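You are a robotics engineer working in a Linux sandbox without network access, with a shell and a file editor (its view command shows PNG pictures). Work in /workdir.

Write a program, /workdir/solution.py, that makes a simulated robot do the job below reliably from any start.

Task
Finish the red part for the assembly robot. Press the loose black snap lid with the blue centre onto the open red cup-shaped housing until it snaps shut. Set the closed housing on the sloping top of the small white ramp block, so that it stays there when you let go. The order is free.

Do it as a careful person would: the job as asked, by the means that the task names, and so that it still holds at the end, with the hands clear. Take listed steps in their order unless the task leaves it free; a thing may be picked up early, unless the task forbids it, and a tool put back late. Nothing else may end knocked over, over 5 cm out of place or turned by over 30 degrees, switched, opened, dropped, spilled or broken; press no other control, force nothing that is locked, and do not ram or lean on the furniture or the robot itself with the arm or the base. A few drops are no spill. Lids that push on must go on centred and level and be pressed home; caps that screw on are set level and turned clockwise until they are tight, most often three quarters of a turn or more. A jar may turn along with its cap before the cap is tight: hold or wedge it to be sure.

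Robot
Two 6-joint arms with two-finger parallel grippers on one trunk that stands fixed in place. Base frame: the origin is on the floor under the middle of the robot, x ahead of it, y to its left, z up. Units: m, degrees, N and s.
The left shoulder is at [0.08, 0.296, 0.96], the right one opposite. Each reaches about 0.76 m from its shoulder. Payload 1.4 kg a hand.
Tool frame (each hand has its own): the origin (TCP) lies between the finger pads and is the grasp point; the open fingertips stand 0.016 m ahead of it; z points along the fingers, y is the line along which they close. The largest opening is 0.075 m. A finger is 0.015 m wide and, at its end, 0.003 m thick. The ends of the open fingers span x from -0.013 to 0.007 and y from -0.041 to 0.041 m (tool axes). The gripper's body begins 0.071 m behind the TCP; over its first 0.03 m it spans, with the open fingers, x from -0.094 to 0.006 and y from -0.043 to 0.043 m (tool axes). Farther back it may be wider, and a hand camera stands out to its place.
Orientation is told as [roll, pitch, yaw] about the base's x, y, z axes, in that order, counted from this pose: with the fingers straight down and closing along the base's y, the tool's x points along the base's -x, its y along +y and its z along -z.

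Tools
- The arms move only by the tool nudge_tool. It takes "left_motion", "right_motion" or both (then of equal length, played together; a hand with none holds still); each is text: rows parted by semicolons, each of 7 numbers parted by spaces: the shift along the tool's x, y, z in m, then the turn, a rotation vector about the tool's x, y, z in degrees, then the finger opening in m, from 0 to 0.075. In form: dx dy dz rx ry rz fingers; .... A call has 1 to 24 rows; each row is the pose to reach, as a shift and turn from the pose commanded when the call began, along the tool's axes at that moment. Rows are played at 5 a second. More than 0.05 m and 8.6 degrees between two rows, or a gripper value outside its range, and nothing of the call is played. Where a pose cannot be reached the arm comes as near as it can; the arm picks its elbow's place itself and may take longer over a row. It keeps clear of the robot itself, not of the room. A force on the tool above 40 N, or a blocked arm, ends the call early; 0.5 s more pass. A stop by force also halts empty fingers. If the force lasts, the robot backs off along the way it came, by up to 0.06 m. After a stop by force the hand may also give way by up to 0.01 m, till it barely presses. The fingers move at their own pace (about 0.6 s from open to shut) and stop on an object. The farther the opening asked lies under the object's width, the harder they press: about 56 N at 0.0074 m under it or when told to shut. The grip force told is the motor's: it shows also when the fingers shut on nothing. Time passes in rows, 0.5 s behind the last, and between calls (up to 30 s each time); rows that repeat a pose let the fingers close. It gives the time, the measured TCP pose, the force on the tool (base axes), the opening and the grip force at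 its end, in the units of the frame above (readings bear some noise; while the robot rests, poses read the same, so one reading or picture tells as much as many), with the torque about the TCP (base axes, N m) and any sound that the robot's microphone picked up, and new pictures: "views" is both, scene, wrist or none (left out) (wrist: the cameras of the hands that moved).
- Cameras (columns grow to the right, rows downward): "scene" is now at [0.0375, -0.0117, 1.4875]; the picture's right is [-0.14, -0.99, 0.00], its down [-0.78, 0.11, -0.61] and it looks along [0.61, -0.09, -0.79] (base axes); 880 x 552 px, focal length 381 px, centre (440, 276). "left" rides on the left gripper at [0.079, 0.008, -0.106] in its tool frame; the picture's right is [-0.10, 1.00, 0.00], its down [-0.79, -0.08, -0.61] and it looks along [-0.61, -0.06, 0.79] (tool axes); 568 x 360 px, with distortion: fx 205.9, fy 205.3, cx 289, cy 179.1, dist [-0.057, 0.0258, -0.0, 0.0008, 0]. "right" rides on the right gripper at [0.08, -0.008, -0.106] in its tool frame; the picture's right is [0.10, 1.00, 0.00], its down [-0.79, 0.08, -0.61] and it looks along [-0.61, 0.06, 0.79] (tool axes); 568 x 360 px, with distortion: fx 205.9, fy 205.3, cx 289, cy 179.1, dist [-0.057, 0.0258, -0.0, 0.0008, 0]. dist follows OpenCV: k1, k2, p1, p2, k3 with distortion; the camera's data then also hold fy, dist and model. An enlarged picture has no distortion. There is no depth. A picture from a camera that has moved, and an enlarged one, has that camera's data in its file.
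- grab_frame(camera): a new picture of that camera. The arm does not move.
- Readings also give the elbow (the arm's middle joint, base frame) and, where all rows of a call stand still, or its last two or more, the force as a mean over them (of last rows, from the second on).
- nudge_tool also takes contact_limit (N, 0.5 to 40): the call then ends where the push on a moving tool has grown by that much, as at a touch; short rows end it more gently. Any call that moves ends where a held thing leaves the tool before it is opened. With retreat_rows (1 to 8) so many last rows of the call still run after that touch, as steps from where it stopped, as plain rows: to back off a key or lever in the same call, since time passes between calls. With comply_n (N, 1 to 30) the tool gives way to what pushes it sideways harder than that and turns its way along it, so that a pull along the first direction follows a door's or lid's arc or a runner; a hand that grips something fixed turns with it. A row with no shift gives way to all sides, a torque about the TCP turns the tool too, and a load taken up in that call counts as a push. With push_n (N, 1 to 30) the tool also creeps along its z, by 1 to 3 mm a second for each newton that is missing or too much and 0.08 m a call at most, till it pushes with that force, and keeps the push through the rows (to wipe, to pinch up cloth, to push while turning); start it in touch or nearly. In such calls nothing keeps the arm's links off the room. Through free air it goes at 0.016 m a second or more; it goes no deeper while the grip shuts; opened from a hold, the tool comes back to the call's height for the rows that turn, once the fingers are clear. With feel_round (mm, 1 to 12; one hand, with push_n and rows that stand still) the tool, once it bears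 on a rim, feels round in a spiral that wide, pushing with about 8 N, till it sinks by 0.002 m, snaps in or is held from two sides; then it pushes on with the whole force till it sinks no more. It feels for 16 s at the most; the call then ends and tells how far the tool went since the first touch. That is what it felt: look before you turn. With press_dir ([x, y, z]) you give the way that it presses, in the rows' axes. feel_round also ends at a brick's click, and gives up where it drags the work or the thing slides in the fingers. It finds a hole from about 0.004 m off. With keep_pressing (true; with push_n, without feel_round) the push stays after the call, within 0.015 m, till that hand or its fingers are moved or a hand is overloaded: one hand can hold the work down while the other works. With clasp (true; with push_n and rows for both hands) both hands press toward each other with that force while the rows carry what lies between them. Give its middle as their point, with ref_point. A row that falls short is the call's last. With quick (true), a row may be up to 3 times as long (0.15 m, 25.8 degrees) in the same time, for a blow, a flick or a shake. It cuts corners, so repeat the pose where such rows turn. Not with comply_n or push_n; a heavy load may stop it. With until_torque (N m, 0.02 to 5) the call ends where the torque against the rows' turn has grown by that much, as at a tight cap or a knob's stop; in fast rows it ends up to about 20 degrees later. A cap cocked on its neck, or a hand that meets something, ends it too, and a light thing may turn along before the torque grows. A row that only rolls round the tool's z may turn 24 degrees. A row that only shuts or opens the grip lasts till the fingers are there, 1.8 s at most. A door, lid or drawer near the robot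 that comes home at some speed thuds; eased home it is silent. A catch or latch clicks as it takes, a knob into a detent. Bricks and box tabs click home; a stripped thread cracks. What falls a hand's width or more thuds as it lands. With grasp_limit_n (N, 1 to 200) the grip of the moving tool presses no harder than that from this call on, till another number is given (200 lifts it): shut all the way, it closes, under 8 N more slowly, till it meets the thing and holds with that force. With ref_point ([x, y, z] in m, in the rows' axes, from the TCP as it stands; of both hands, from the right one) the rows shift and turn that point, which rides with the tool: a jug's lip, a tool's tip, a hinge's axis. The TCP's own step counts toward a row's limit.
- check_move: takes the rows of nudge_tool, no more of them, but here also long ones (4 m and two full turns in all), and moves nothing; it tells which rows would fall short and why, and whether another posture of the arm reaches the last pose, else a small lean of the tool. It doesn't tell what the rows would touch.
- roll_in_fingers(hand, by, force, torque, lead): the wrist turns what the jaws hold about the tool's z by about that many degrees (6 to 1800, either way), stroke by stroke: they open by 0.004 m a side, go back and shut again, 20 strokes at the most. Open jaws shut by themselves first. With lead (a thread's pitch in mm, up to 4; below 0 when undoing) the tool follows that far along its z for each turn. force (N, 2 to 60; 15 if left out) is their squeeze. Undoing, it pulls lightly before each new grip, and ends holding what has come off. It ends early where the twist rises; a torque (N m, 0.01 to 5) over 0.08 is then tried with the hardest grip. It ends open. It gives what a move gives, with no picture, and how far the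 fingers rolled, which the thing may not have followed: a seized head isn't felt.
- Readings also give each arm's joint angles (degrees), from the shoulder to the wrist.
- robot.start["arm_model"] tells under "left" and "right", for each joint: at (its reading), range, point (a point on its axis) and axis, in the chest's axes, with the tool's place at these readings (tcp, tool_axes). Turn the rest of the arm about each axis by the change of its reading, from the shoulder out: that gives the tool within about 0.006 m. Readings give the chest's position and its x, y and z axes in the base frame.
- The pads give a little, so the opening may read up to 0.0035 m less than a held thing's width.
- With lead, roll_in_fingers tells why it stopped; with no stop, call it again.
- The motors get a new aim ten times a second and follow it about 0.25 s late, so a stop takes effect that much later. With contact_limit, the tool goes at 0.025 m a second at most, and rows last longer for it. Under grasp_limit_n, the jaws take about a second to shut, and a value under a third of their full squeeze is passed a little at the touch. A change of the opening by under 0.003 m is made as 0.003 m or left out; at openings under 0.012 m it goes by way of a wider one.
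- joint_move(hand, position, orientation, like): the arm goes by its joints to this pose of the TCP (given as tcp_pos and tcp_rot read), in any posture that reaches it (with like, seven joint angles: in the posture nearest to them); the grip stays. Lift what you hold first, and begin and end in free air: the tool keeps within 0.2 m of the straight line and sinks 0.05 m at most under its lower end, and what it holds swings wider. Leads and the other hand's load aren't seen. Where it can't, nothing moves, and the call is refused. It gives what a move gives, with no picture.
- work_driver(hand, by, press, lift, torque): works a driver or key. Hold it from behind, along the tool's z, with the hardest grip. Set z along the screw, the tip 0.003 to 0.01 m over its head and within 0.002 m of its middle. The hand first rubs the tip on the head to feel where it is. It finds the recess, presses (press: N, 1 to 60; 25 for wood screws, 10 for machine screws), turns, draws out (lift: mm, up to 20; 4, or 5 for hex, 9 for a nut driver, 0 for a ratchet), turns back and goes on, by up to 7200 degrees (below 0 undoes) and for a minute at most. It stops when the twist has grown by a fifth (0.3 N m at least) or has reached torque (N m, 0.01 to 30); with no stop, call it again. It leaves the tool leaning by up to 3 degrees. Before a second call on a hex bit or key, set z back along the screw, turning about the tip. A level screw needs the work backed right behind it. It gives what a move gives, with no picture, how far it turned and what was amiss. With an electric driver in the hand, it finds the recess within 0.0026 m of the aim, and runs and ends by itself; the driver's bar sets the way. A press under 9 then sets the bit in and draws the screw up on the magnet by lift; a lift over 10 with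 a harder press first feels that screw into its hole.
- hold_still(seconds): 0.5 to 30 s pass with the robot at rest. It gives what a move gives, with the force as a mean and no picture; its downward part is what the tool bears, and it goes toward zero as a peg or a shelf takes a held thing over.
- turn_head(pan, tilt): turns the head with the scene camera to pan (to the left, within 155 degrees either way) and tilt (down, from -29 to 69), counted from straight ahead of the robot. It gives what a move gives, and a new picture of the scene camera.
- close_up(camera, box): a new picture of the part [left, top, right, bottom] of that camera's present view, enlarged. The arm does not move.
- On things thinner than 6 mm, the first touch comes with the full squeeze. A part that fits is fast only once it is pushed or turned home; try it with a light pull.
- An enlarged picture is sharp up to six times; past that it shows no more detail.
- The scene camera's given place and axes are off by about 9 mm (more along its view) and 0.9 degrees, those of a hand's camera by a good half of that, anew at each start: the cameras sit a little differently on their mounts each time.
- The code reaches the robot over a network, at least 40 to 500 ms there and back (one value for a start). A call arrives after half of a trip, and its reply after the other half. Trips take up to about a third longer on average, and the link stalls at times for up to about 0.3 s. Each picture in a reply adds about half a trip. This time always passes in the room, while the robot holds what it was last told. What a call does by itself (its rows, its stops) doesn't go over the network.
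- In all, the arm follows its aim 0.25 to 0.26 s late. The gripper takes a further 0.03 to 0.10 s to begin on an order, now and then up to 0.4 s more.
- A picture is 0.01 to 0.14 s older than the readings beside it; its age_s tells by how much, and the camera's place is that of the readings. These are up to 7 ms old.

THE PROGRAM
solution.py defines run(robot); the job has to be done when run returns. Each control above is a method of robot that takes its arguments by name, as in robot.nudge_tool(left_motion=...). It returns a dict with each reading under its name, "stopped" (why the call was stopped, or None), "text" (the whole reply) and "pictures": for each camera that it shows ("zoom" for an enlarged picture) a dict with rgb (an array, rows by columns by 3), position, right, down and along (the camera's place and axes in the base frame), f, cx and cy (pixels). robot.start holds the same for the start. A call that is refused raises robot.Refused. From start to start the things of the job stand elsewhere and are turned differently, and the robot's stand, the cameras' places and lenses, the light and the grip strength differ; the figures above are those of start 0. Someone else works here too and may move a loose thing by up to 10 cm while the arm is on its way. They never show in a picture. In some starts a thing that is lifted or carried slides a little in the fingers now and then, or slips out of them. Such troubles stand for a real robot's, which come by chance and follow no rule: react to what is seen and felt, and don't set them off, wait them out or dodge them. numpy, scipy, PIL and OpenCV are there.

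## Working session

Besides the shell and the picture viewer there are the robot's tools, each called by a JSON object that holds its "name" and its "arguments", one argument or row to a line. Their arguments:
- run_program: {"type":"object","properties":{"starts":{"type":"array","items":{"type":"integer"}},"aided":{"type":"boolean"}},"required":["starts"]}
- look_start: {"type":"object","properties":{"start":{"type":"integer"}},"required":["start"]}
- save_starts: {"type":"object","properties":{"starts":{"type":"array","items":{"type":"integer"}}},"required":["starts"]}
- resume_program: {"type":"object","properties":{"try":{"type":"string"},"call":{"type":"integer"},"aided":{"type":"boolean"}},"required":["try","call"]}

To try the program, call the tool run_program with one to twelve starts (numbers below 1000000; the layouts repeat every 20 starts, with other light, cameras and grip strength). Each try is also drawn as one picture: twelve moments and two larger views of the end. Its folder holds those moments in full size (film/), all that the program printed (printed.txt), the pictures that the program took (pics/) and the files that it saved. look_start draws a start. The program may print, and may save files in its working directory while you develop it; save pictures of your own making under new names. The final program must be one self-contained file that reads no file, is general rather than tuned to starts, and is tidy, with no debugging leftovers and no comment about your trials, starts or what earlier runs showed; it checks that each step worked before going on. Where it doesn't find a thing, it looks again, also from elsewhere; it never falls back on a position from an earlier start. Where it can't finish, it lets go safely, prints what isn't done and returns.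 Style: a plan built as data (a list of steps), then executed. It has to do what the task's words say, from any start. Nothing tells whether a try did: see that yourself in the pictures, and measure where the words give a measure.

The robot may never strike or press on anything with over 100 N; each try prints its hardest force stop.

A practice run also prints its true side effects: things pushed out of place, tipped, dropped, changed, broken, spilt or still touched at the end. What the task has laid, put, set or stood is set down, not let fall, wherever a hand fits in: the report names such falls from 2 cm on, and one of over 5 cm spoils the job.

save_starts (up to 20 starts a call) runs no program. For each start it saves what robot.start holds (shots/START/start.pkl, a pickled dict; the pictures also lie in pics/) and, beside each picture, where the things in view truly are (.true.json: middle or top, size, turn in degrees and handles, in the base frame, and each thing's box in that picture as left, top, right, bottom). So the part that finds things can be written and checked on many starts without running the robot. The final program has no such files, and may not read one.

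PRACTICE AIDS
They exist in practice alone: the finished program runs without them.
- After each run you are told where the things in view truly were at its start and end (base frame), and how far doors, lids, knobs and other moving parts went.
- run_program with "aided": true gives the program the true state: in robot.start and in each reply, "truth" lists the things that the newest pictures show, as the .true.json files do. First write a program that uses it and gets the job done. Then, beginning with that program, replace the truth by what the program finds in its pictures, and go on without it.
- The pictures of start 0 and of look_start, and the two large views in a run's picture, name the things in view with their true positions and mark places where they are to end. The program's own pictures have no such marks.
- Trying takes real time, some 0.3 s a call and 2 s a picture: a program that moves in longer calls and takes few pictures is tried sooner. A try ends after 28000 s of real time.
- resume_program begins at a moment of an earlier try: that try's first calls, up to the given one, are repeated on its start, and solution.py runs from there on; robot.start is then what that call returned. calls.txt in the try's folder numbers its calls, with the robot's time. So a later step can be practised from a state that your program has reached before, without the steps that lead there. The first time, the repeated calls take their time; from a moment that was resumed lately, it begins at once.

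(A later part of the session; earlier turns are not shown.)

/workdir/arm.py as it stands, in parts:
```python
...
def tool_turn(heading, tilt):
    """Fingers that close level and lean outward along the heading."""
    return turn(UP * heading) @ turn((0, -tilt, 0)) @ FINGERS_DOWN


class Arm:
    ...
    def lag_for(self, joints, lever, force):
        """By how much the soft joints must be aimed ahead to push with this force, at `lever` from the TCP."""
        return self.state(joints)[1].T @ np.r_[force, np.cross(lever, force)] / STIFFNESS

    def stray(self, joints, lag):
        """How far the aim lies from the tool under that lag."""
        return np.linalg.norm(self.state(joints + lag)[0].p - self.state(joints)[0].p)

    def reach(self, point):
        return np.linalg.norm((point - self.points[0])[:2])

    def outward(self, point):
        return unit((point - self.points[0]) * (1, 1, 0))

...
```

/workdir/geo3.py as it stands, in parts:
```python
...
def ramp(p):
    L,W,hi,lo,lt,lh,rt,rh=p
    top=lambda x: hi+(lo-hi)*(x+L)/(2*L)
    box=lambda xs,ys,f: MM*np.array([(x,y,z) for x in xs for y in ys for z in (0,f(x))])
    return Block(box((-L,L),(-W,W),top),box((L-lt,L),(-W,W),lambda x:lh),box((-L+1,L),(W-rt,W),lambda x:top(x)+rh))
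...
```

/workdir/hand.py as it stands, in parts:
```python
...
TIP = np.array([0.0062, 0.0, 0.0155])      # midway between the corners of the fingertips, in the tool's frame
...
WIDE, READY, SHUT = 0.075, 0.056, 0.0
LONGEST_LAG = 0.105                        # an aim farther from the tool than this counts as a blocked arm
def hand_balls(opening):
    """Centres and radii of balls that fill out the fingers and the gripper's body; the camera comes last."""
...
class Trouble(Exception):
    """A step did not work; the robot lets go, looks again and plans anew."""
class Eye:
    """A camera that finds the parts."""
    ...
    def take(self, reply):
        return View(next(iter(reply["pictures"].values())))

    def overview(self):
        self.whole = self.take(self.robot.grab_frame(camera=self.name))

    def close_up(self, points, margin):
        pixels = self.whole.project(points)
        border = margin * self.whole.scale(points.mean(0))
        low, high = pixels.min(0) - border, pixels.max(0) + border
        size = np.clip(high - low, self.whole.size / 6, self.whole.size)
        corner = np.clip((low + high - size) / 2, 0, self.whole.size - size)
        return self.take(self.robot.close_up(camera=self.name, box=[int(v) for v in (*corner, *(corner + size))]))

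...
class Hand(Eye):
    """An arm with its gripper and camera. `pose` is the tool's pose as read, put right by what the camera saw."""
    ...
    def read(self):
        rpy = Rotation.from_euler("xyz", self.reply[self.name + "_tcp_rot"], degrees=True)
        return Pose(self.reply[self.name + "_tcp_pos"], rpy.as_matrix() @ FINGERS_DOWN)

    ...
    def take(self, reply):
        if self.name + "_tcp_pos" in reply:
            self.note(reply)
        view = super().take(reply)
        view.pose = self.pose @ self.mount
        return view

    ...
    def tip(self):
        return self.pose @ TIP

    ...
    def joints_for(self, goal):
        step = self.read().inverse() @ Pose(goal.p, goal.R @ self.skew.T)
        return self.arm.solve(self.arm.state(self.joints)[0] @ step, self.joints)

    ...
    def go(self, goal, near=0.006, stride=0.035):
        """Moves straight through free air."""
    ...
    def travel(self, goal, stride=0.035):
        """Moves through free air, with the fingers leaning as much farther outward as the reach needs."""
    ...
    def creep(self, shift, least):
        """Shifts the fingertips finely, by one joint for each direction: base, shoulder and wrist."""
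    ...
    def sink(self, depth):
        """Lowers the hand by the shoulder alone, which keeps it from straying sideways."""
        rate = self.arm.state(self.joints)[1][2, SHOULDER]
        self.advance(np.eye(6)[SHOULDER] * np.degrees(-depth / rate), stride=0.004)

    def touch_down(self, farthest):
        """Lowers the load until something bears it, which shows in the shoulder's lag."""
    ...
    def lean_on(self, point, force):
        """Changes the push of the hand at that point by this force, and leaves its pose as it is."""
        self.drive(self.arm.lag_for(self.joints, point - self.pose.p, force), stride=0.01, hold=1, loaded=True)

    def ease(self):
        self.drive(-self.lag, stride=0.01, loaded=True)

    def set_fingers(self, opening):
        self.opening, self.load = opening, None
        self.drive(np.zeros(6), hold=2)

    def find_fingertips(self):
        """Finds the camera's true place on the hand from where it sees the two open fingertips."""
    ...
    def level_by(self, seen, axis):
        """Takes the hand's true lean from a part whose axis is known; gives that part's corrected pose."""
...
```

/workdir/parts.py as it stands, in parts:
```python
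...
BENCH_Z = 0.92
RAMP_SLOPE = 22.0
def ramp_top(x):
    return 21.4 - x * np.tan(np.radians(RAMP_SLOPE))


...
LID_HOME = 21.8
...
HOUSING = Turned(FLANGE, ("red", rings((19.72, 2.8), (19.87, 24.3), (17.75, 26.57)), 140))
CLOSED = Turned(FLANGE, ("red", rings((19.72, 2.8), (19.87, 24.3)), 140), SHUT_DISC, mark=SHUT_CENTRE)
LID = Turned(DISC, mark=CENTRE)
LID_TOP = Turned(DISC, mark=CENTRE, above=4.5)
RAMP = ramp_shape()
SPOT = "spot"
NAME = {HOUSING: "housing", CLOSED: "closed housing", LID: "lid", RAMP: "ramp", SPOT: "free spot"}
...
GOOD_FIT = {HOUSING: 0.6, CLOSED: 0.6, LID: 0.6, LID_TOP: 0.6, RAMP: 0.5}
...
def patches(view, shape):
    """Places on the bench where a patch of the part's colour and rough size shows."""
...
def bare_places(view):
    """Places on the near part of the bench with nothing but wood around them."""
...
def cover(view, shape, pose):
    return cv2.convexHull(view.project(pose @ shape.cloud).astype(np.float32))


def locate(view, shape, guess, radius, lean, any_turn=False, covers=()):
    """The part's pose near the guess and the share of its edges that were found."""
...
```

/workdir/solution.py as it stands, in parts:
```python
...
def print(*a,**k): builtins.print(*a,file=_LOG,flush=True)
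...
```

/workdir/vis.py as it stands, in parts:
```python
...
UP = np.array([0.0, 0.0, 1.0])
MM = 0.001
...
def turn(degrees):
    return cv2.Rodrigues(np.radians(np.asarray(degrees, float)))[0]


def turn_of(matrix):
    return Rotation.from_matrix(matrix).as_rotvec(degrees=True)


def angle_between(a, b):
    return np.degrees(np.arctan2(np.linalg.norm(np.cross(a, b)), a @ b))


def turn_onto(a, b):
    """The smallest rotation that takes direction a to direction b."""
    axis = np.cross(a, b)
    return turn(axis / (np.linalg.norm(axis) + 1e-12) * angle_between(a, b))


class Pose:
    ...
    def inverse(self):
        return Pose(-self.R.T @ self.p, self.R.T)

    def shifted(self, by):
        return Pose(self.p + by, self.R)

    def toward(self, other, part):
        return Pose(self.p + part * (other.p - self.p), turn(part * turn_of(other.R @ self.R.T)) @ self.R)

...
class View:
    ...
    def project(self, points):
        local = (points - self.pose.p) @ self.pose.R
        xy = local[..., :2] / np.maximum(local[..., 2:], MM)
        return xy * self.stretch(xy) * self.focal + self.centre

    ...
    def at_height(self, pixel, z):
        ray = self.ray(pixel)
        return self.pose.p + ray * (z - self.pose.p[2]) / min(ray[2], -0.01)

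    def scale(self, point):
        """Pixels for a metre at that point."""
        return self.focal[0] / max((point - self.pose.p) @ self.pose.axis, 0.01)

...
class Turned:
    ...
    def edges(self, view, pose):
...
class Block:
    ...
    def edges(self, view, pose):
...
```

```bash
cd /workdir && cat > job.py <<'E'


# ---------------------------------------------------------------- choosing how to hold a part

SEAT = {HOUSING: Pose(UP * LID_HOME * MM), SPOT: Pose((0, 0, 0)),
        RAMP: Pose(MM * np.array([-0.5, -3.0, ramp_top(-0.5)]), turn((0, RAMP_SLOPE, 0)))}
GRIP_HEIGHT = {LID: 0.0042, HOUSING: 0.011, CLOSED: 0.012}      # of the fingertips above the part's foot
TILTS = (28, 31, 25, 34, 22, 37, 40, 43, 46, 49)
SWINGS = (0, 10, -10, 20, -20, 30, -30, 45, -45)
SNAP_FORCE = 22.0
AMPLE_ROOM = 0.015


def gaps(points, radii, others):
    """For each of the other parts, how near these balls come to it."""
    return [((pose.inverse() @ points @ shape.hull[:, :3].T + shape.hull[:, 3]).max(1) - radii).min()
            for shape, pose in others]


def parts_but(places, part):
    return [(shape, pose) for shape, pose in places.items() if shape not in (part, SPOT)]


def stance(hand, place, grip, others, margin, force=0.0):
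    """The best way round to hold a part at that place: a cost, and the tool's pose (None if there is no way)."""
    arm, (points, radii) = hand.arm, hand_balls(READY)
    heading = arm.heading(place.p) - np.degrees(np.arctan2(-grip.R[0, 1], grip.R[1, 1]))
    options = []
    for swing in SWINGS:
        tool = Pose(place.p, turn_onto(UP, place.axis) @ turn(UP * (heading + swing))) @ grip
        rooms = np.array(gaps(tool @ points, radii, others) + [(tool @ points[-1])[2] - radii[-1] - BENCH_Z])
        if rooms.min() > 0:
            options.append((abs(swing) / 15 + 400 * np.maximum(AMPLE_ROOM - rooms, 0).sum(), tool))
    for cost, tool in sorted(options, key=lambda option: option[0]):
        joints = hand.joints_for(tool.shifted(arm.outward(place.p) * margin + UP * 0.015))
        if joints is not None and arm.stray(joints, arm.lag_for(joints, tool.R @ TIP, -UP * force)) < LONGEST_LAG:
            return cost, tool
    return np.inf, None


def grasp_for(hand, part, onto, places, margin):
    """The grasp that suits both the part's place and its seat: a cost, and the tool's pose (or None)."""
    others, best = parts_but(places, part), (np.inf, None)
    for tilt in TILTS:
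        bias = abs(tilt - TILTS[0]) / 8
        if bias < best[0]:
            R = tool_turn(0, tilt)
            grip = Pose(UP * GRIP_HEIGHT[part] - R @ TIP, R)
            cost, tool = stance(hand, places[part], grip, others, margin)
            if tool:
                cost += stance(hand, places[onto] @ SEAT[onto], grip, others, margin, SNAP_FORCE * (part is LID))[0]
            if cost + bias < best[0]:
                best = cost + bias, tool
    return best


# ---------------------------------------------------------------- the job

Step = namedtuple("Step", "action hand part onto", defaults=(None, None))

ROUNDS = 10
TRAVEL_HEIGHT = 0.075
CARRY_HEIGHT = {LID: 0.038, HOUSING: 0.02, CLOSED: 0.02}
GRIP_SLACK = {LID: 0.0014, HOUSING: 0.003, CLOSED: 0.003}
HEAD_AIMS = ((5, 50), (25, 50), (-20, 50), (5, 62))
PUSHES = (8, 6, 2, 2, 2, 2, 2, 2)


class Job:
    def __init__(self, robot):
        self.robot = robot
        self.head = Eye(robot)
        self.hands = [Hand(robot, side) for side in ("left", "right")]
        self.places = {}
        self.snapped = False
        self.margin = 0.012

    @property
    def body(self):
        return CLOSED if self.snapped else HOUSING

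    def seat(self, onto):
        return self.places[onto] @ SEAT[onto]

    def on_ramp(self, tolerance):
        if CLOSED not in self.places:
            return False
        seat, housing = self.seat(RAMP), self.places[CLOSED]
        return np.linalg.norm(housing.p - seat.p) < tolerance and angle_between(housing.axis, seat.axis) < 8

    # -------- looking

    def viewpoints(self):
        for pan, tilt in HEAD_AIMS:
            self.head.whole = self.head.take(self.robot.turn_head(pan=pan, tilt=tilt))
            yield self.head
        self.robot.turn_head(pan=HEAD_AIMS[0][0], tilt=HEAD_AIMS[0][1])
        for hand in self.hands:
            for heading in (10, -30):
                hand.travel(hand.arm.station(heading, 0.34, 10))
                hand.overview()
                yield hand
            self.park(hand)

    def survey(self):
        """Parks the arms and finds the parts, from one viewpoint after another."""
        wanted = (CLOSED, RAMP) if self.snapped else (HOUSING, RAMP, LID)
        earlier, self.places = self.places, {}
        for hand in self.hands:
            self.park(hand)
        for eye in self.viewpoints():
            for part in wanted:
                if part not in self.places:
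                    self.find(eye, part, earlier.get(part))
            if len(self.places) == len(wanted):
                for hand in self.hands:
                    self.park(hand)
                self.head.overview()
                return
        missing = " and the ".join(NAME[part] for part in wanted if part not in self.places)
        self.places = earlier
        raise Trouble(f"the {missing} cannot be seen")

    def find(self, eye, part, earlier):
        """Looks closely at each likely place; the height of what a part stands on gives its range."""
        guesses = patches(eye.whole, part)[:4]
        if part is LID and HOUSING in self.places:
            on_top = self.places[HOUSING].shifted(UP * 0.025)
            pixels = eye.whole.project(np.array([pose.p for pose in (on_top, *guesses)]) + UP * 0.01)
            beside = np.linalg.norm(pixels[1:] - pixels[0], axis=1) > 0.015 * eye.whole.scale(on_top.p)
            guesses = [guess if apart else on_top for guess, apart in zip(guesses, beside)]
        if earlier and (part is RAMP or angle_between(earlier.axis, UP) > 10):
            guesses.append(earlier)
        before = [(CLOSED, self.places[CLOSED])] if part is RAMP and CLOSED in self.places else []
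        best = GOOD_FIT[part]
        for guess in guesses:
            view = eye.close_up(guess @ part.cloud, 0.03)
            covers = [cover(view, *thing) for thing in before]
            seen, share = locate(view, part, guess, 0.03, eye.lean, part is RAMP, covers)
            DBG(view, [(part, seen)], share, NAME[part])
            if share >= best:
                place = view.at_height(view.project(seen.p), guess.p[2])
                best, self.places[part] = share, Pose(place, turn_onto(seen.axis, guess.axis) @ seen.R)

    def hiding(self, hand, part):
        """The parts that may stand in front of this one, as the hand's camera sees them."""
        def distance(pose):
            return np.linalg.norm(pose.p - hand.whole.pose.p)

        things = [(shape, pose) for shape, pose in parts_but(self.places, part)
                  if shape is not hand.load and 0.06 < distance(pose) < distance(self.places[part]) - 0.03]
        return things + ([(hand.load, hand.pose @ hand.held)] if hand.load else [])

    def refind(self, hand, part, radius, view=None):
        guess = self.places[part]
        view = view or hand.close_up(guess @ part.cloud, radius)
        seen = hand.spot(view, part, guess, radius, self.hiding(hand, part))
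        if seen is None:
            raise Trouble(f"the {NAME[part]} is not where it was")
        self.places[part] = hand.level_by(seen, guess.axis)

    def arrive(self, hand, part):
        """Takes the first close look at a part; what the estimate was off by, the others are off by too."""
        guess = self.places[part]
        self.refind(hand, part, 0.035)
        error = self.places[part].p - guess.p
        if np.linalg.norm(error) > 0.04:
            raise Trouble(f"the {NAME[part]} has been moved")
        for other in self.places:
            if other is not part:
                self.places[other] = self.places[other].shifted(error)

    def check_load(self, hand, view=None):
        """Sees how the load sits in the fingers now."""
        shape, guess = LID_TOP if hand.load is LID else hand.load, hand.pose @ hand.held
        seen = hand.spot(view or hand.close_up(guess @ shape.cloud, 0.008), shape, guess, 0.008)
        if seen is None:
            raise Trouble(f"the {NAME[hand.load]} has shifted in the fingers")
        hand.held = hand.pose.inverse() @ seen

    def sight(self, hand, onto):
        """How far the load is from its seat, from one picture of both."""
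        points = np.vstack([self.places[onto] @ onto.cloud, hand.pose @ hand.held @ hand.load.cloud])
        view = hand.close_up(points, 0.005)
        self.check_load(hand, view)
        self.refind(hand, onto, 0.008, view)
        DBGSIGHT(self, hand, onto)
        return (hand.pose @ hand.held).p - self.seat(onto).p

    # -------- planning

    def transfers(self, places):
        """The best hand for each transfer that is still to do, or None where no hand can do one of them."""
        moves = []
        for part, onto in ((CLOSED, RAMP),) if self.snapped else ((LID, HOUSING), (CLOSED, RAMP)):
            costs = [grasp_for(hand, part, onto, places, self.margin)[0] + 10 * hand.arm.reach(places[onto].p)
                     for hand in self.hands]
            if min(costs) == np.inf:
                return None
            moves.append((self.hands[np.argmin(costs)], part, onto))
            places = {CLOSED: places[onto], RAMP: places[RAMP]}
        return moves

    def free_spots(self, hands):
        """Bare places on the bench, well clear of the parts, the handiest for these hands first."""
        others = parts_but(self.places, None)
        spots = [spot for spot in bare_places(self.head.whole)
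                 if all(np.linalg.norm(spot.p - pose.p) > 0.09 for _, pose in others)]
        return sorted(spots, key=lambda spot: max(hand.arm.reach(spot.p) for hand in hands))

    def transfers_by_way_of_a_spot(self):
        """The same, after the housing has been moved to where both hands reach it well."""
        for spot in self.free_spots(self.hands)[:10]:
            self.places[SPOT] = spot
            costs = [grasp_for(hand, self.body, SPOT, self.places, self.margin)[0] for hand in self.hands]
            rest = min(costs) < np.inf and self.transfers({**self.places, self.body: spot})
            if rest:
                return [(self.hands[np.argmin(costs)], self.body, SPOT), *rest]
        return None

    def plan(self):
        """The steps that are still to do."""
        if self.on_ramp(0.015):
            return []
        for self.margin in (self.margin, 0.0):
            moves = self.transfers(self.places) or self.transfers_by_way_of_a_spot()
            if moves:
                break
        else:
            raise Trouble("the parts are out of reach")
        finish = {SPOT: self.set_down, HOUSING: self.press_home, RAMP: self.set_on_ramp}
        steps = []
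        for hand, part, onto in moves:
            if steps and steps[-1].hand is not hand:
                steps.append(Step(self.park, steps[-1].hand))
            steps += [Step(self.pick, hand, part, onto), Step(finish[onto], hand, part, onto)]
        return steps

    # -------- moves that the steps share

    def rise(self, hand):
        short = BENCH_Z + TRAVEL_HEIGHT - hand.tip[2]
        if short > 0.008:
            hand.travel(hand.pose.shifted(UP * short))

    def reachable(self, choice, what):
        if choice[1] is None:
            self.margin += 0.01
            raise Trouble(f"the {what} is hard to reach")
        return choice[1]

    def seated(self, hand, onto):
        """The tool's pose with the load on its seat."""
        choice = stance(hand, self.seat(onto), hand.held.inverse(), parts_but(self.places, hand.load), 0.002)
        return self.reachable(choice, NAME[onto])

    def carry(self, hand, onto, rise):
        """Takes the load to above its seat, as low as the parts on the way allow."""
        goal, others = self.seated(hand, onto).shifted(UP * rise), parts_but(self.places, hand.load)
        points, radii = hand_balls(hand.width)
        foot = hand.held @ hand.load.cloud[::6]
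        points, radii = np.vstack([points, foot]), np.r_[radii, np.zeros(len(foot))]
        for height in self.places[RAMP].p[2] + np.arange(CARRY_HEIGHT[hand.load], 0.07, 0.005):
            start, end = (pose.shifted(UP * max(height - (pose @ hand.held).p[2], least))
                          for pose, least in ((hand.pose, 0.012), (goal, 0.0)))
            if all(min(gaps(start.toward(end, part) @ points, radii, others)) > 0.01 for part in np.linspace(0, 1, 15)):
                break
        hand.travel(start, stride=0.012)
        self.check_load(hand)
        hand.travel(end, stride=0.02)
        self.check_load(hand)

    def landings(self, hand, onto, tolerance):
        """Lowers the load onto its seat, anew after each miss; yields whenever it rests there well centred."""
        self.arrive(hand, onto)
        hand.travel(self.seated(hand, onto).shifted(UP * 0.018), stride=0.012)
        self.sight(hand, onto)
        for _ in range(16):
            seat = self.seat(onto)
            R = turn_onto((hand.pose @ hand.held).axis, seat.axis) @ hand.pose.R
            hand.go(Pose(seat.p + UP * 0.01 - R @ hand.held.p, R), near=0.003, stride=0.01)
            if np.linalg.norm(self.sight(hand, onto)[:2]) > tolerance + 0.0003:
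                continue
            hand.touch_down(0.025)
            miss = self.sight(hand, onto)
            if np.linalg.norm(miss[:2]) < tolerance and miss[2] < SEAT_GAP[onto]:
                yield
            hand.ease()
            hand.sink(-0.01)
            self.sight(hand, onto)
        raise Trouble(f"the {NAME[hand.load]} does not come to rest on the middle of the {NAME[onto]}")

    def push(self, hand):
        """Presses the lid harder and harder, as far as the arm can; tells whether it has snapped home."""
        point, pushed = (hand.pose @ hand.held).p, 0.0
        hand.sounds.clear()
        try:
            for force in PUSHES:
                more = hand.arm.lag_for(hand.joints, point - hand.pose.p, -UP * force)
                if hand.arm.stray(hand.joints, hand.lag + more) > LONGEST_LAG:
                    break
                hand.lean_on(point, -UP * force)
                pushed += force
                if any("snap" in sound for sound in hand.sounds):
                    break
            hand.lean_on(point, UP * pushed)
        finally:
            self.snapped = any("snap" in sound for sound in hand.sounds)
        DBGSAY("PUSH", pushed, self.snapped)
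        return self.snapped

    def release(self, hand, part, place):
        """Opens the fingers, draws them back, and sees that the part has stayed."""
        self.places[part] = place
        hand.ease()
        hand.set_fingers(READY)
        hand.travel(hand.pose.shifted(-0.04 * hand.pose.axis), stride=0.012)
        self.refind(hand, part, 0.015)

    # -------- the steps

    def park(self, hand, *_):
        home = hand.arm.station(40, 0.25, 0)
        if np.linalg.norm(home.p - hand.pose.p) > 0.03:
            self.rise(hand)
            hand.opening = WIDE
            hand.travel(home)

    def pick(self, hand, part, onto):
        def grasp(margin):
            return self.reachable(grasp_for(hand, part, onto, self.places, margin), NAME[part])

        over = part.cloud[:, 2].max() - GRIP_HEIGHT[part]
        self.rise(hand)
        hand.opening = WIDE
        hand.travel(grasp(0.0).shifted(UP * (over + 0.045)))
        if not hand.knows_camera:
            hand.find_fingertips()
        self.arrive(hand, part)
        grip = self.places[part].inverse() @ grasp(0.003)
        hand.opening = READY
        hand.travel(self.places[part] @ grip.shifted(UP * (over + 0.012)), stride=0.015)
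        self.refind(hand, part, 0.015)
        hand.go(self.places[part] @ grip.shifted(UP * 0.004), stride=0.01)
        for _ in range(10):
            self.refind(hand, part, 0.008)
            miss = self.places[part] @ (UP * GRIP_HEIGHT[part]) - hand.tip
            DBGSAY("GRIPMISS", (miss * 1000).round(1))
            if np.linalg.norm(miss[:2]) < 0.002 and abs(miss[2]) < GRIP_SLACK[part]:
                break
            hand.creep(miss, least=np.array([0.001, 0.8 * GRIP_SLACK[part], 0.001]))
        else:
            raise Trouble(f"the fingers do not settle round the {NAME[part]}")
        hand.set_fingers(SHUT)
        if not hand.grips:
            raise Trouble(f"the fingers missed the {NAME[part]}")
        hand.load, hand.held = part, hand.pose.inverse() @ self.places[part]
        self.check_load(hand)

    def set_down(self, hand, part, onto):
        self.carry(hand, onto, 0.018)
        hand.touch_down(0.08)
        self.check_load(hand)
        self.release(hand, part, Pose((hand.pose @ hand.held).p))

    def press_home(self, hand, part, onto):
        self.carry(hand, onto, 0.02)
        for _ in self.landings(hand, onto, 0.0013):
            if self.push(hand):
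                break
        DBGSIGHT2(self, hand, onto)
        del self.places[LID]
        self.release(hand, CLOSED, self.places.pop(HOUSING))

    def set_on_ramp(self, hand, part, onto):
        self.carry(hand, onto, 0.03)
        next(self.landings(hand, onto, 0.0025))
        self.release(hand, part, hand.pose @ hand.held)
        DBGSAY("ONRAMP", ((self.seat(RAMP).inverse() @ self.places[CLOSED].p) * 1000).round(1))
        if not self.on_ramp(0.009):
            raise Trouble("the closed housing has not stayed on the ramp")

    # -------- after a failed step

    def let_go(self, hand):
        """Puts down whatever the hand still holds, on a free spot if there is one, and opens the fingers."""
        if hand.load and hand.grips and not (hand.load is LID and self.snapped):
            try:
                hand.ease()
                self.head.overview()
                for spot in self.free_spots([hand])[:1]:
                    self.places[SPOT] = Pose((*spot.p[:2], self.places[RAMP].p[2]))
                    self.set_down(hand, hand.load, SPOT)
            except Trouble:
                pass
            if hand.load and hand.grips:
                hand.touch_down(0.08)
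        hand.load = None
        if hand.opening == SHUT and hand.width > 0.005:
            hand.ease()
            hand.set_fingers(READY)


SEAT_GAP = {HOUSING: 0.005, RAMP: 0.003}


def run(robot):
    job = Job(robot)
    for _ in range(ROUNDS):
        try:
            for hand in job.hands:
                job.let_go(hand)
            job.survey()
            plan = job.plan()
            DBGSAY("PLAN", [(s.action.__name__, s.hand.name, NAME.get(s.part), NAME.get(s.onto)) for s in plan])
            if not plan:
                print("Done: the lid is snapped shut and the housing stands on the ramp.")
                return
            for action, hand, part, onto in plan:
                DBGSAY("STEP", action.__name__, hand.name, NAME.get(part), NAME.get(onto))
                action(hand, part, onto)
        except (Trouble, robot.Refused) as trouble:
            DBGSAY("TROUBLE", trouble)
            print(f"Trying again: {trouble}.")
    print("Not done.")
E
python3 - <<'E'
s=open('/workdir/arm.py').read()
s+='''
    def station(self, heading, reach, tilt):
        """A pose well above the bench; the heading counts away from the other arm."""
        heading *= np.sign(self.points[0, 1])
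        place = self.points[0] * (1, 1, 0) + turn(UP * heading) @ (reach, 0, BENCH_Z + 0.115)
        return Pose(place, tool_turn(heading, tilt))
'''
open('/workdir/arm.py','w').write(s)
E
cat > dbg.py <<'E'


np.set_printoptions(precision=4,suppress=True,linewidth=200)
DBGN=[0]
_LOG=open('log.txt','w')
def DBGSAY(*a): print(*a,file=_LOG,flush=True)
def DBG(view,items,share=None,tag=''):
    im=cv2.cvtColor((255*(np.clip(view.rgb,0,255)/255)**0.7).astype(np.uint8),cv2.COLOR_RGB2BGR)
    for shape,pose in items:
        if pose is None: continue
        for f,pts,n in shape.edges(view,pose):
            for u,v in view.project(pose@pts):
                if abs(u)<1e4 and abs(v)<1e4: cv2.circle(im,(int(round(u)),int(round(v))),1,(0,255,0),-1)
    DBGN[0]+=1
    cv2.putText(im,f'{DBGN[0]} {tag} {np.round(share,2) if share is not None else ""}',(4,34),0,0.6,(0,255,255),2)
    cv2.imwrite(f'dbg_{DBGN[0]:03d}.jpg',im)
    DBGSAY(f'   pic {DBGN[0]} {tag}',*[f'{pose.p} lean {turn_of(turn_onto(UP,pose.axis))[:2].round(1)}' for _,pose in items if pose is not None],'share',np.round(share,2) if share is not None else '')
def DBGMOVE(h,change):
    r=h.reply
    extra={k:v for k,v in r.items() if not k.startswith(('left_','right_','chest','head','text','truth','pictures')) and k!='t' and v is not None and 'allow' not in k}
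    DBGSAY(f'   {h.name[0]} t{r["t"]} at',(h.pose.p*1000).round(1),'q',h.joints,'lag',h.lag.round(2),'F',r.get(h.name+'_mean force',r[h.name+'_wrist_force']),'w',h.width,r[h.name+'_grip_force'],extra or '')
def DBGMISS(h,p):
    a=np.radians(h.arm.heading(p)); d=(h.pose.p-p)*1000
    DBGSAY('      miss r,t,z',np.round([d[0]*np.cos(a)+d[1]*np.sin(a),-d[0]*np.sin(a)+d[1]*np.cos(a),d[2]],1))
def DBGSIGHT(job,h,onto,tag='SIGHT'):
    load=h.pose@h.held; seat=job.seat(onto); d=turn(-UP*h.arm.heading(seat.p))@(load.p-seat.p)*1000
    g=h.held.inverse()
    DBGSAY(tag,NAME[onto],'rtz',d.round(2),'ang',round(angle_between(load.axis,seat.axis),1),'tip in part',((g@TIP)*1000).round(1),'g',round(angle_between(-g.axis,UP),1),'skew',turn_of(h.skew).round(1))
def DBGSIGHT2(job,h,onto):
    DBGSAY('AFTER SNAP'); job.sight(h,onto)
E
cat > mk.sh <<'E'
# debug build; `sh mk.sh final` strips the DBG lines
if [ "$1" = final ]; then cat vis.py parts.py arm.py hand.py job.py | grep -v '^ *DBG' > solution.py
else cat vis.py parts.py arm.py hand.py dbg.py job.py > solution.py; fi
cat vis.py parts.py arm.py hand.py job.py | grep -v '^ *DBG' > V.py
E
sh mk.sh; cat > t4.py <<'E'
from V import *
import pickle,json,time
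class Rb: pass
for n in range(20):
    r=Rb(); r.start=pickle.load(open(f'shots/{n}/start.pkl','rb'))
    T={t['name']:t for t in json.load(open(f'shots/{n}/pics/000_scene.true.json'))['things']}
    j=Job(r)
    P=lambda k:Pose((*T[k]['centre'][:2],.92),turn(UP*T[k]['yaw'])) if k in T else Pose((.5,-.1,.92))
    j.places={HOUSING:P('flanged housing'),RAMP:P('steep ramp block'),LID:P('snap lid')}
    t0=time.time()
    try: plan=j.plan()
    except Trouble as t: print(n,t); continue
    out=[]; pl=dict(j.places)
    for s in plan:
        if s.action.__name__=='pick':
            c,tool=grasp_for(s.hand,s.part,s.onto,pl,j.margin)
            out.append(f'{s.hand.name[0]} {NAME[s.part]}>{NAME[s.onto]} c{c:.1f} g{angle_between(-tool.axis,UP):.0f} sw{(np.degrees(np.arctan2(-tool.R[0,1],tool.R[1,1]))-s.hand.arm.heading(pl[s.part].p)):.0f}')
            if s.onto is SPOT: pl[s.part]=pl[SPOT]; out[-1]+=str(pl[SPOT].p[:2].round(2))
            if s.onto is HOUSING: pl={CLOSED:pl[HOUSING],RAMP:pl[RAMP]}
    print(n,j.margin,' | '.join(out),round(time.time()-t0,1))
E
export OMP_NUM_THREADS=1; python3 t4.py
```

```text
0 0.012 r lid>housing c2.6 g28 sw0 | l closed housing>ramp c4.2 g40 sw0 2.7
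1 0.012 l lid>housing c3.7 g37 sw-0 | l closed housing>ramp c2.7 g28 sw0 1.8
2 0.012 l housing>free spot c1.1 g37 sw-0[ 0.38 -0.  ] | r lid>housing c2.6 g28 sw0 | l closed housing>ramp c2.8 g28 sw0 3.2
3 0.012 r lid>housing c2.6 g28 sw0 | l closed housing>ramp c3.3 g34 sw0 2.0
4 0.012 r lid>housing c2.6 g28 sw0 | l closed housing>ramp c3.4 g37 sw0 2.5
5 0.012 l lid>housing c3.3 g34 sw0 | l closed housing>ramp c3.4 g28 sw10 1.5
6 0.012 l housing>free spot c0.1 g28 sw0[ 0.42 -0.02] | r lid>housing c2.6 g28 sw0 | l closed housing>ramp c2.8 g28 sw0 2.2
7 0.012 r lid>housing c2.6 g28 sw0 | l closed housing>ramp c2.6 g31 sw0 1.9
8 0.012 r housing>free spot c0.4 g31 sw0[ 0.38 -0.02] | r lid>housing c2.6 g28 sw0 | l closed housing>ramp c3.6 g37 sw0 3.8
9 0.012 r lid>housing c2.6 g28 sw0 | l closed housing>ramp c3.5 g34 sw0 2.1
10 0.012 r lid>housing c2.6 g28 sw0 | r closed housing>ramp c2.4 g28 sw0 1.3
11 0.012 l lid>housing c7.4 g43 sw0 | l closed housing>ramp c2.8 g28 sw-0 2.3
12 0.012 l housing>free spot c0.0 g28 sw0[ 0.38 -0.  ] | r lid>housing c2.6 g28 sw-0 | l closed housing>ramp c2.8 g28 sw0 2.5
13 0.012 r lid>housing c2.6 g28 sw0 | l closed housing>ramp c2.3 g28 sw0 1.8
14 0.012 l lid>housing c2.6 g28 sw0 | l closed housing>ramp c2.5 g28 sw0 2.3
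15 0.012 l housing>free spot c0.0 g28 sw0[ 0.38 -0.  ] | r lid>housing c2.6 g28 sw-0 | l closed housing>ramp c6.1 g49 sw0 4.2
16 0.012 l lid>housing c3.0 g25 sw0 | l closed housing>ramp c2.5 g28 sw0 2.1
17 0.012 r lid>housing c2.6 g28 sw0 | l closed housing>ramp c4.5 g43 sw0 2.8
18 0.012 l housing>free spot c0.0 g28 sw0[ 0.38 -0.  ] | r lid>housing c2.6 g28 sw0 | l closed housing>ramp c2.6 g28 sw0 2.8
19 0.012 r lid>housing c2.6 g28 sw0 | l closed housing>ramp c3.5 g37 sw0 2.2
```

```bash
cd /workdir
python3 -c "import ast;ast.parse(open('solution.py').read())"
```

```text
(no output)
```

{"name": "run_program", "arguments": {
  "starts": [7,10,13,18]
}}

```text
start 7: the program ran to its end; ended at 215 s after 202 calls; force stops 0; side effects: none; picture: runs/017_start7/film.png
truly, at the start (base frame, m): flanged housing middle [0.483, -0.061, 0.932], turned 68.0 degrees; steep ramp block middle [0.518, 0.089, 0.938], turned 138.0 degrees; card box middle [0.645, 0.238, 0.95], turned 21.0 degrees; bench scale tare button middle [0.594, -0.61, 0.939], slid to -0.0 (shut 0.0, open 0.002); snap lid middle [0.5, -0.16, 0.925], turned 0.0 degrees; fixture board middle [0.669, 0.474, 0.923], turned 0.0 degrees
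truly, at the end (base frame, m): flanged housing middle [0.543, 0.084, 0.951], turned 80.0 degrees; steep ramp block middle [0.545, 0.074, 0.938], turned 128.0 degrees; workpiece middle [0.499, 0.71, 0.933], turned 50.0 degrees; workpiece middle [0.473, 0.746, 0.933], turned 0.0 degrees; bench scale tare button middle [0.594, -0.61, 0.939], slid to -0.0 (shut 0.0, open 0.002); small plastic case middle [0.407, 0.568, 0.662], turned 0.0 degrees; blue kit tray middle [0.665, -0.355, 0.926], turned 0.0 degrees; fixture board middle [0.669, 0.474, 0.923], turned 0.0 degrees; workpiece middle [0.665, -0.33, 0.936], turned 120.0 degrees; bench scale middle [0.68, -0.555, 0.929], turned -90.0 degrees
truly, parts that move: bench scale tare button slides from 0 (shut) to 2 (open) mm: -0 at the start, -0 to -0 on the way, -0 at the end; feed belt key slides from 0 (shut) to 3 (open) mm: -0 at the start, -0 to -0 on the way, -0 at the end
Trying again: the ramp is not where it was.
Done: the lid is snapped shut and the housing stands on the ramp.

start 10: the program ran to its end; ended at 214 s after 203 calls; force stops 0; side effects: none; picture: runs/017_start10/film.png
truly, at the start (base frame, m): flanged housing middle [0.49, -0.06, 0.932], turned -90.0 degrees; steep ramp block middle [0.497, 0.088, 0.938], turned -134.0 degrees; card box middle [0.645, 0.338, 0.95], turned 21.0 degrees; snap lid middle [0.5, -0.171, 0.925], turned 0.0 degrees; bench scale tare button middle [0.594, -0.621, 0.939], slid to -0.0 (shut 0.0, open 0.002); blue kit tray middle [0.665, -0.366, 0.926], turned 0.0 degrees
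truly, at the end (base frame, m): flanged housing middle [0.496, 0.089, 0.951], turned -71.0 degrees; steep ramp block middle [0.505, 0.095, 0.938], turned -134.0 degrees; bench scale tare button middle [0.594, -0.621, 0.939], slid to -0.0 (shut 0.0, open 0.002); card box middle [0.645, 0.338, 0.95], turned 21.0 degrees; blue kit tray middle [0.665, -0.366, 0.926], turned 0.0 degrees; workpiece middle [0.499, 0.81, 0.933], turned 50.0 degrees; fixture board middle [0.669, 0.574, 0.923], turned 0.0 degrees; workpiece middle [0.665, -0.341, 0.936], turned 120.0 degrees; snap lid middle [0.493, 0.085, 0.964], turned 26.0 degrees; small plastic case middle [0.407, 0.668, 0.662], turned 0.0 degrees; bench scale middle [0.68, -0.566, 0.929], turned -90.0 degrees
truly, parts that move: bench scale tare button slides from 0 (shut) to 2 (open) mm: -0 at the start, -0 to -0 on the way, -0 at the end; feed belt key slides from 0 (shut) to 3 (open) mm: -0 at the start, -0 to -0 on the way, -0 at the end; place key slides from 0 (shut) to 3 (open) mm: -0 at the start, -0 to -0 on the way, -0 at the end; gauge probe slides from 0 (shut) to 50 (open) mm: -0 at the start, -0 to -0 on the way, -0 at the end
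Trying again: the closed housing has shifted in the fingers.
Trying again: the closed housing cannot be seen.
Trying again: the closed housing cannot be seen.
Trying again: the closed housing has been moved.
Done: the lid is snapped shut and the housing stands on the ramp.

start 13: the program ran to its end; ended at 177 s after 193 calls; force stops 0; side effects: ramp steep was pushed out of place; picture: runs/017_start13/film.png
truly, at the start (base frame, m): flanged housing middle [0.48, 0.004, 0.932], turned -56.0 degrees; steep ramp block middle [0.513, 0.176, 0.938], turned 158.0 degrees; card box middle [0.645, 0.338, 0.95], turned 21.0 degrees; snap lid middle [0.5, -0.173, 0.925], turned 0.0 degrees; bench scale tare button middle [0.594, -0.623, 0.939], slid to -0.0 (shut 0.0, open 0.002)
truly, at the end (base frame, m): flanged housing middle [0.565, 0.167, 0.951], turned -35.0 degrees; steep ramp block middle [0.573, 0.16, 0.938], turned 157.0 degrees; bench scale tare button middle [0.594, -0.623, 0.939], slid to -0.0 (shut 0.0, open 0.002); card box middle [0.645, 0.338, 0.95], turned 21.0 degrees; snap lid middle [0.56, 0.169, 0.964], turned 43.0 degrees; blue kit tray middle [0.665, -0.368, 0.926], turned 0.0 degrees; workpiece middle [0.499, 0.81, 0.933], turned 50.0 degrees; workpiece middle [0.665, -0.343, 0.936], turned 120.0 degrees; fixture board middle [0.669, 0.574, 0.923], turned 0.0 degrees
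truly, parts that move: bench scale tare button slides from 0 (shut) to 2 (open) mm: -0 at the start, -0 to -0 on the way, -0 at the end; feed belt key slides from 0 (shut) to 3 (open) mm: -0 at the start, -0 to -0 on the way, -0 at the end; place key slides from 0 (shut) to 3 (open) mm: -0 at the start, -0 to -0 on the way, -0 at the end
Trying again: the ramp is not where it was.
Done: the lid is snapped shut and the housing stands on the ramp.

start 18: the program ran to its end; ended at 145 s after 161 calls; force stops 0; side effects: ramp steep was pushed out of place; picture: runs/017_start18/film.png
truly, at the start (base frame, m): flanged housing middle [0.56, 0.097, 0.932], turned -35.0 degrees; steep ramp block middle [0.432, 0.126, 0.938], turned -175.0 degrees; card box middle [0.645, 0.338, 0.95], turned 21.0 degrees; bench scale tare button middle [0.594, -0.515, 0.939], slid to -0.0 (shut 0.0, open 0.002); snap lid middle [0.5, -0.065, 0.925], turned 0.0 degrees
truly, at the end (base frame, m): flanged housing middle [0.473, 0.104, 0.951], turned -42.0 degrees; steep ramp block middle [0.483, 0.102, 0.938], turned -172.0 degrees; bench scale tare button middle [0.594, -0.515, 0.939], slid to -0.0 (shut 0.0, open 0.002); card box middle [0.645, 0.338, 0.95], turned 21.0 degrees; snap lid middle [0.468, 0.103, 0.964], turned 33.0 degrees; workpiece middle [0.499, 0.81, 0.933], turned 50.0 degrees; bench scale middle [0.68, -0.46, 0.929], turned -90.0 degrees; fixture board middle [0.669, 0.574, 0.923], turned 0.0 degrees; small plastic case middle [0.407, 0.668, 0.662], turned 0.0 degrees
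truly, parts that move: bench scale tare button slides from 0 (shut) to 2 (open) mm: -0 at the start, -0 to -0 on the way, -0 at the end
Trying again: the closed housing has not stayed on the ramp.
Done: the lid is snapped shut and the housing stands on the ramp.
```

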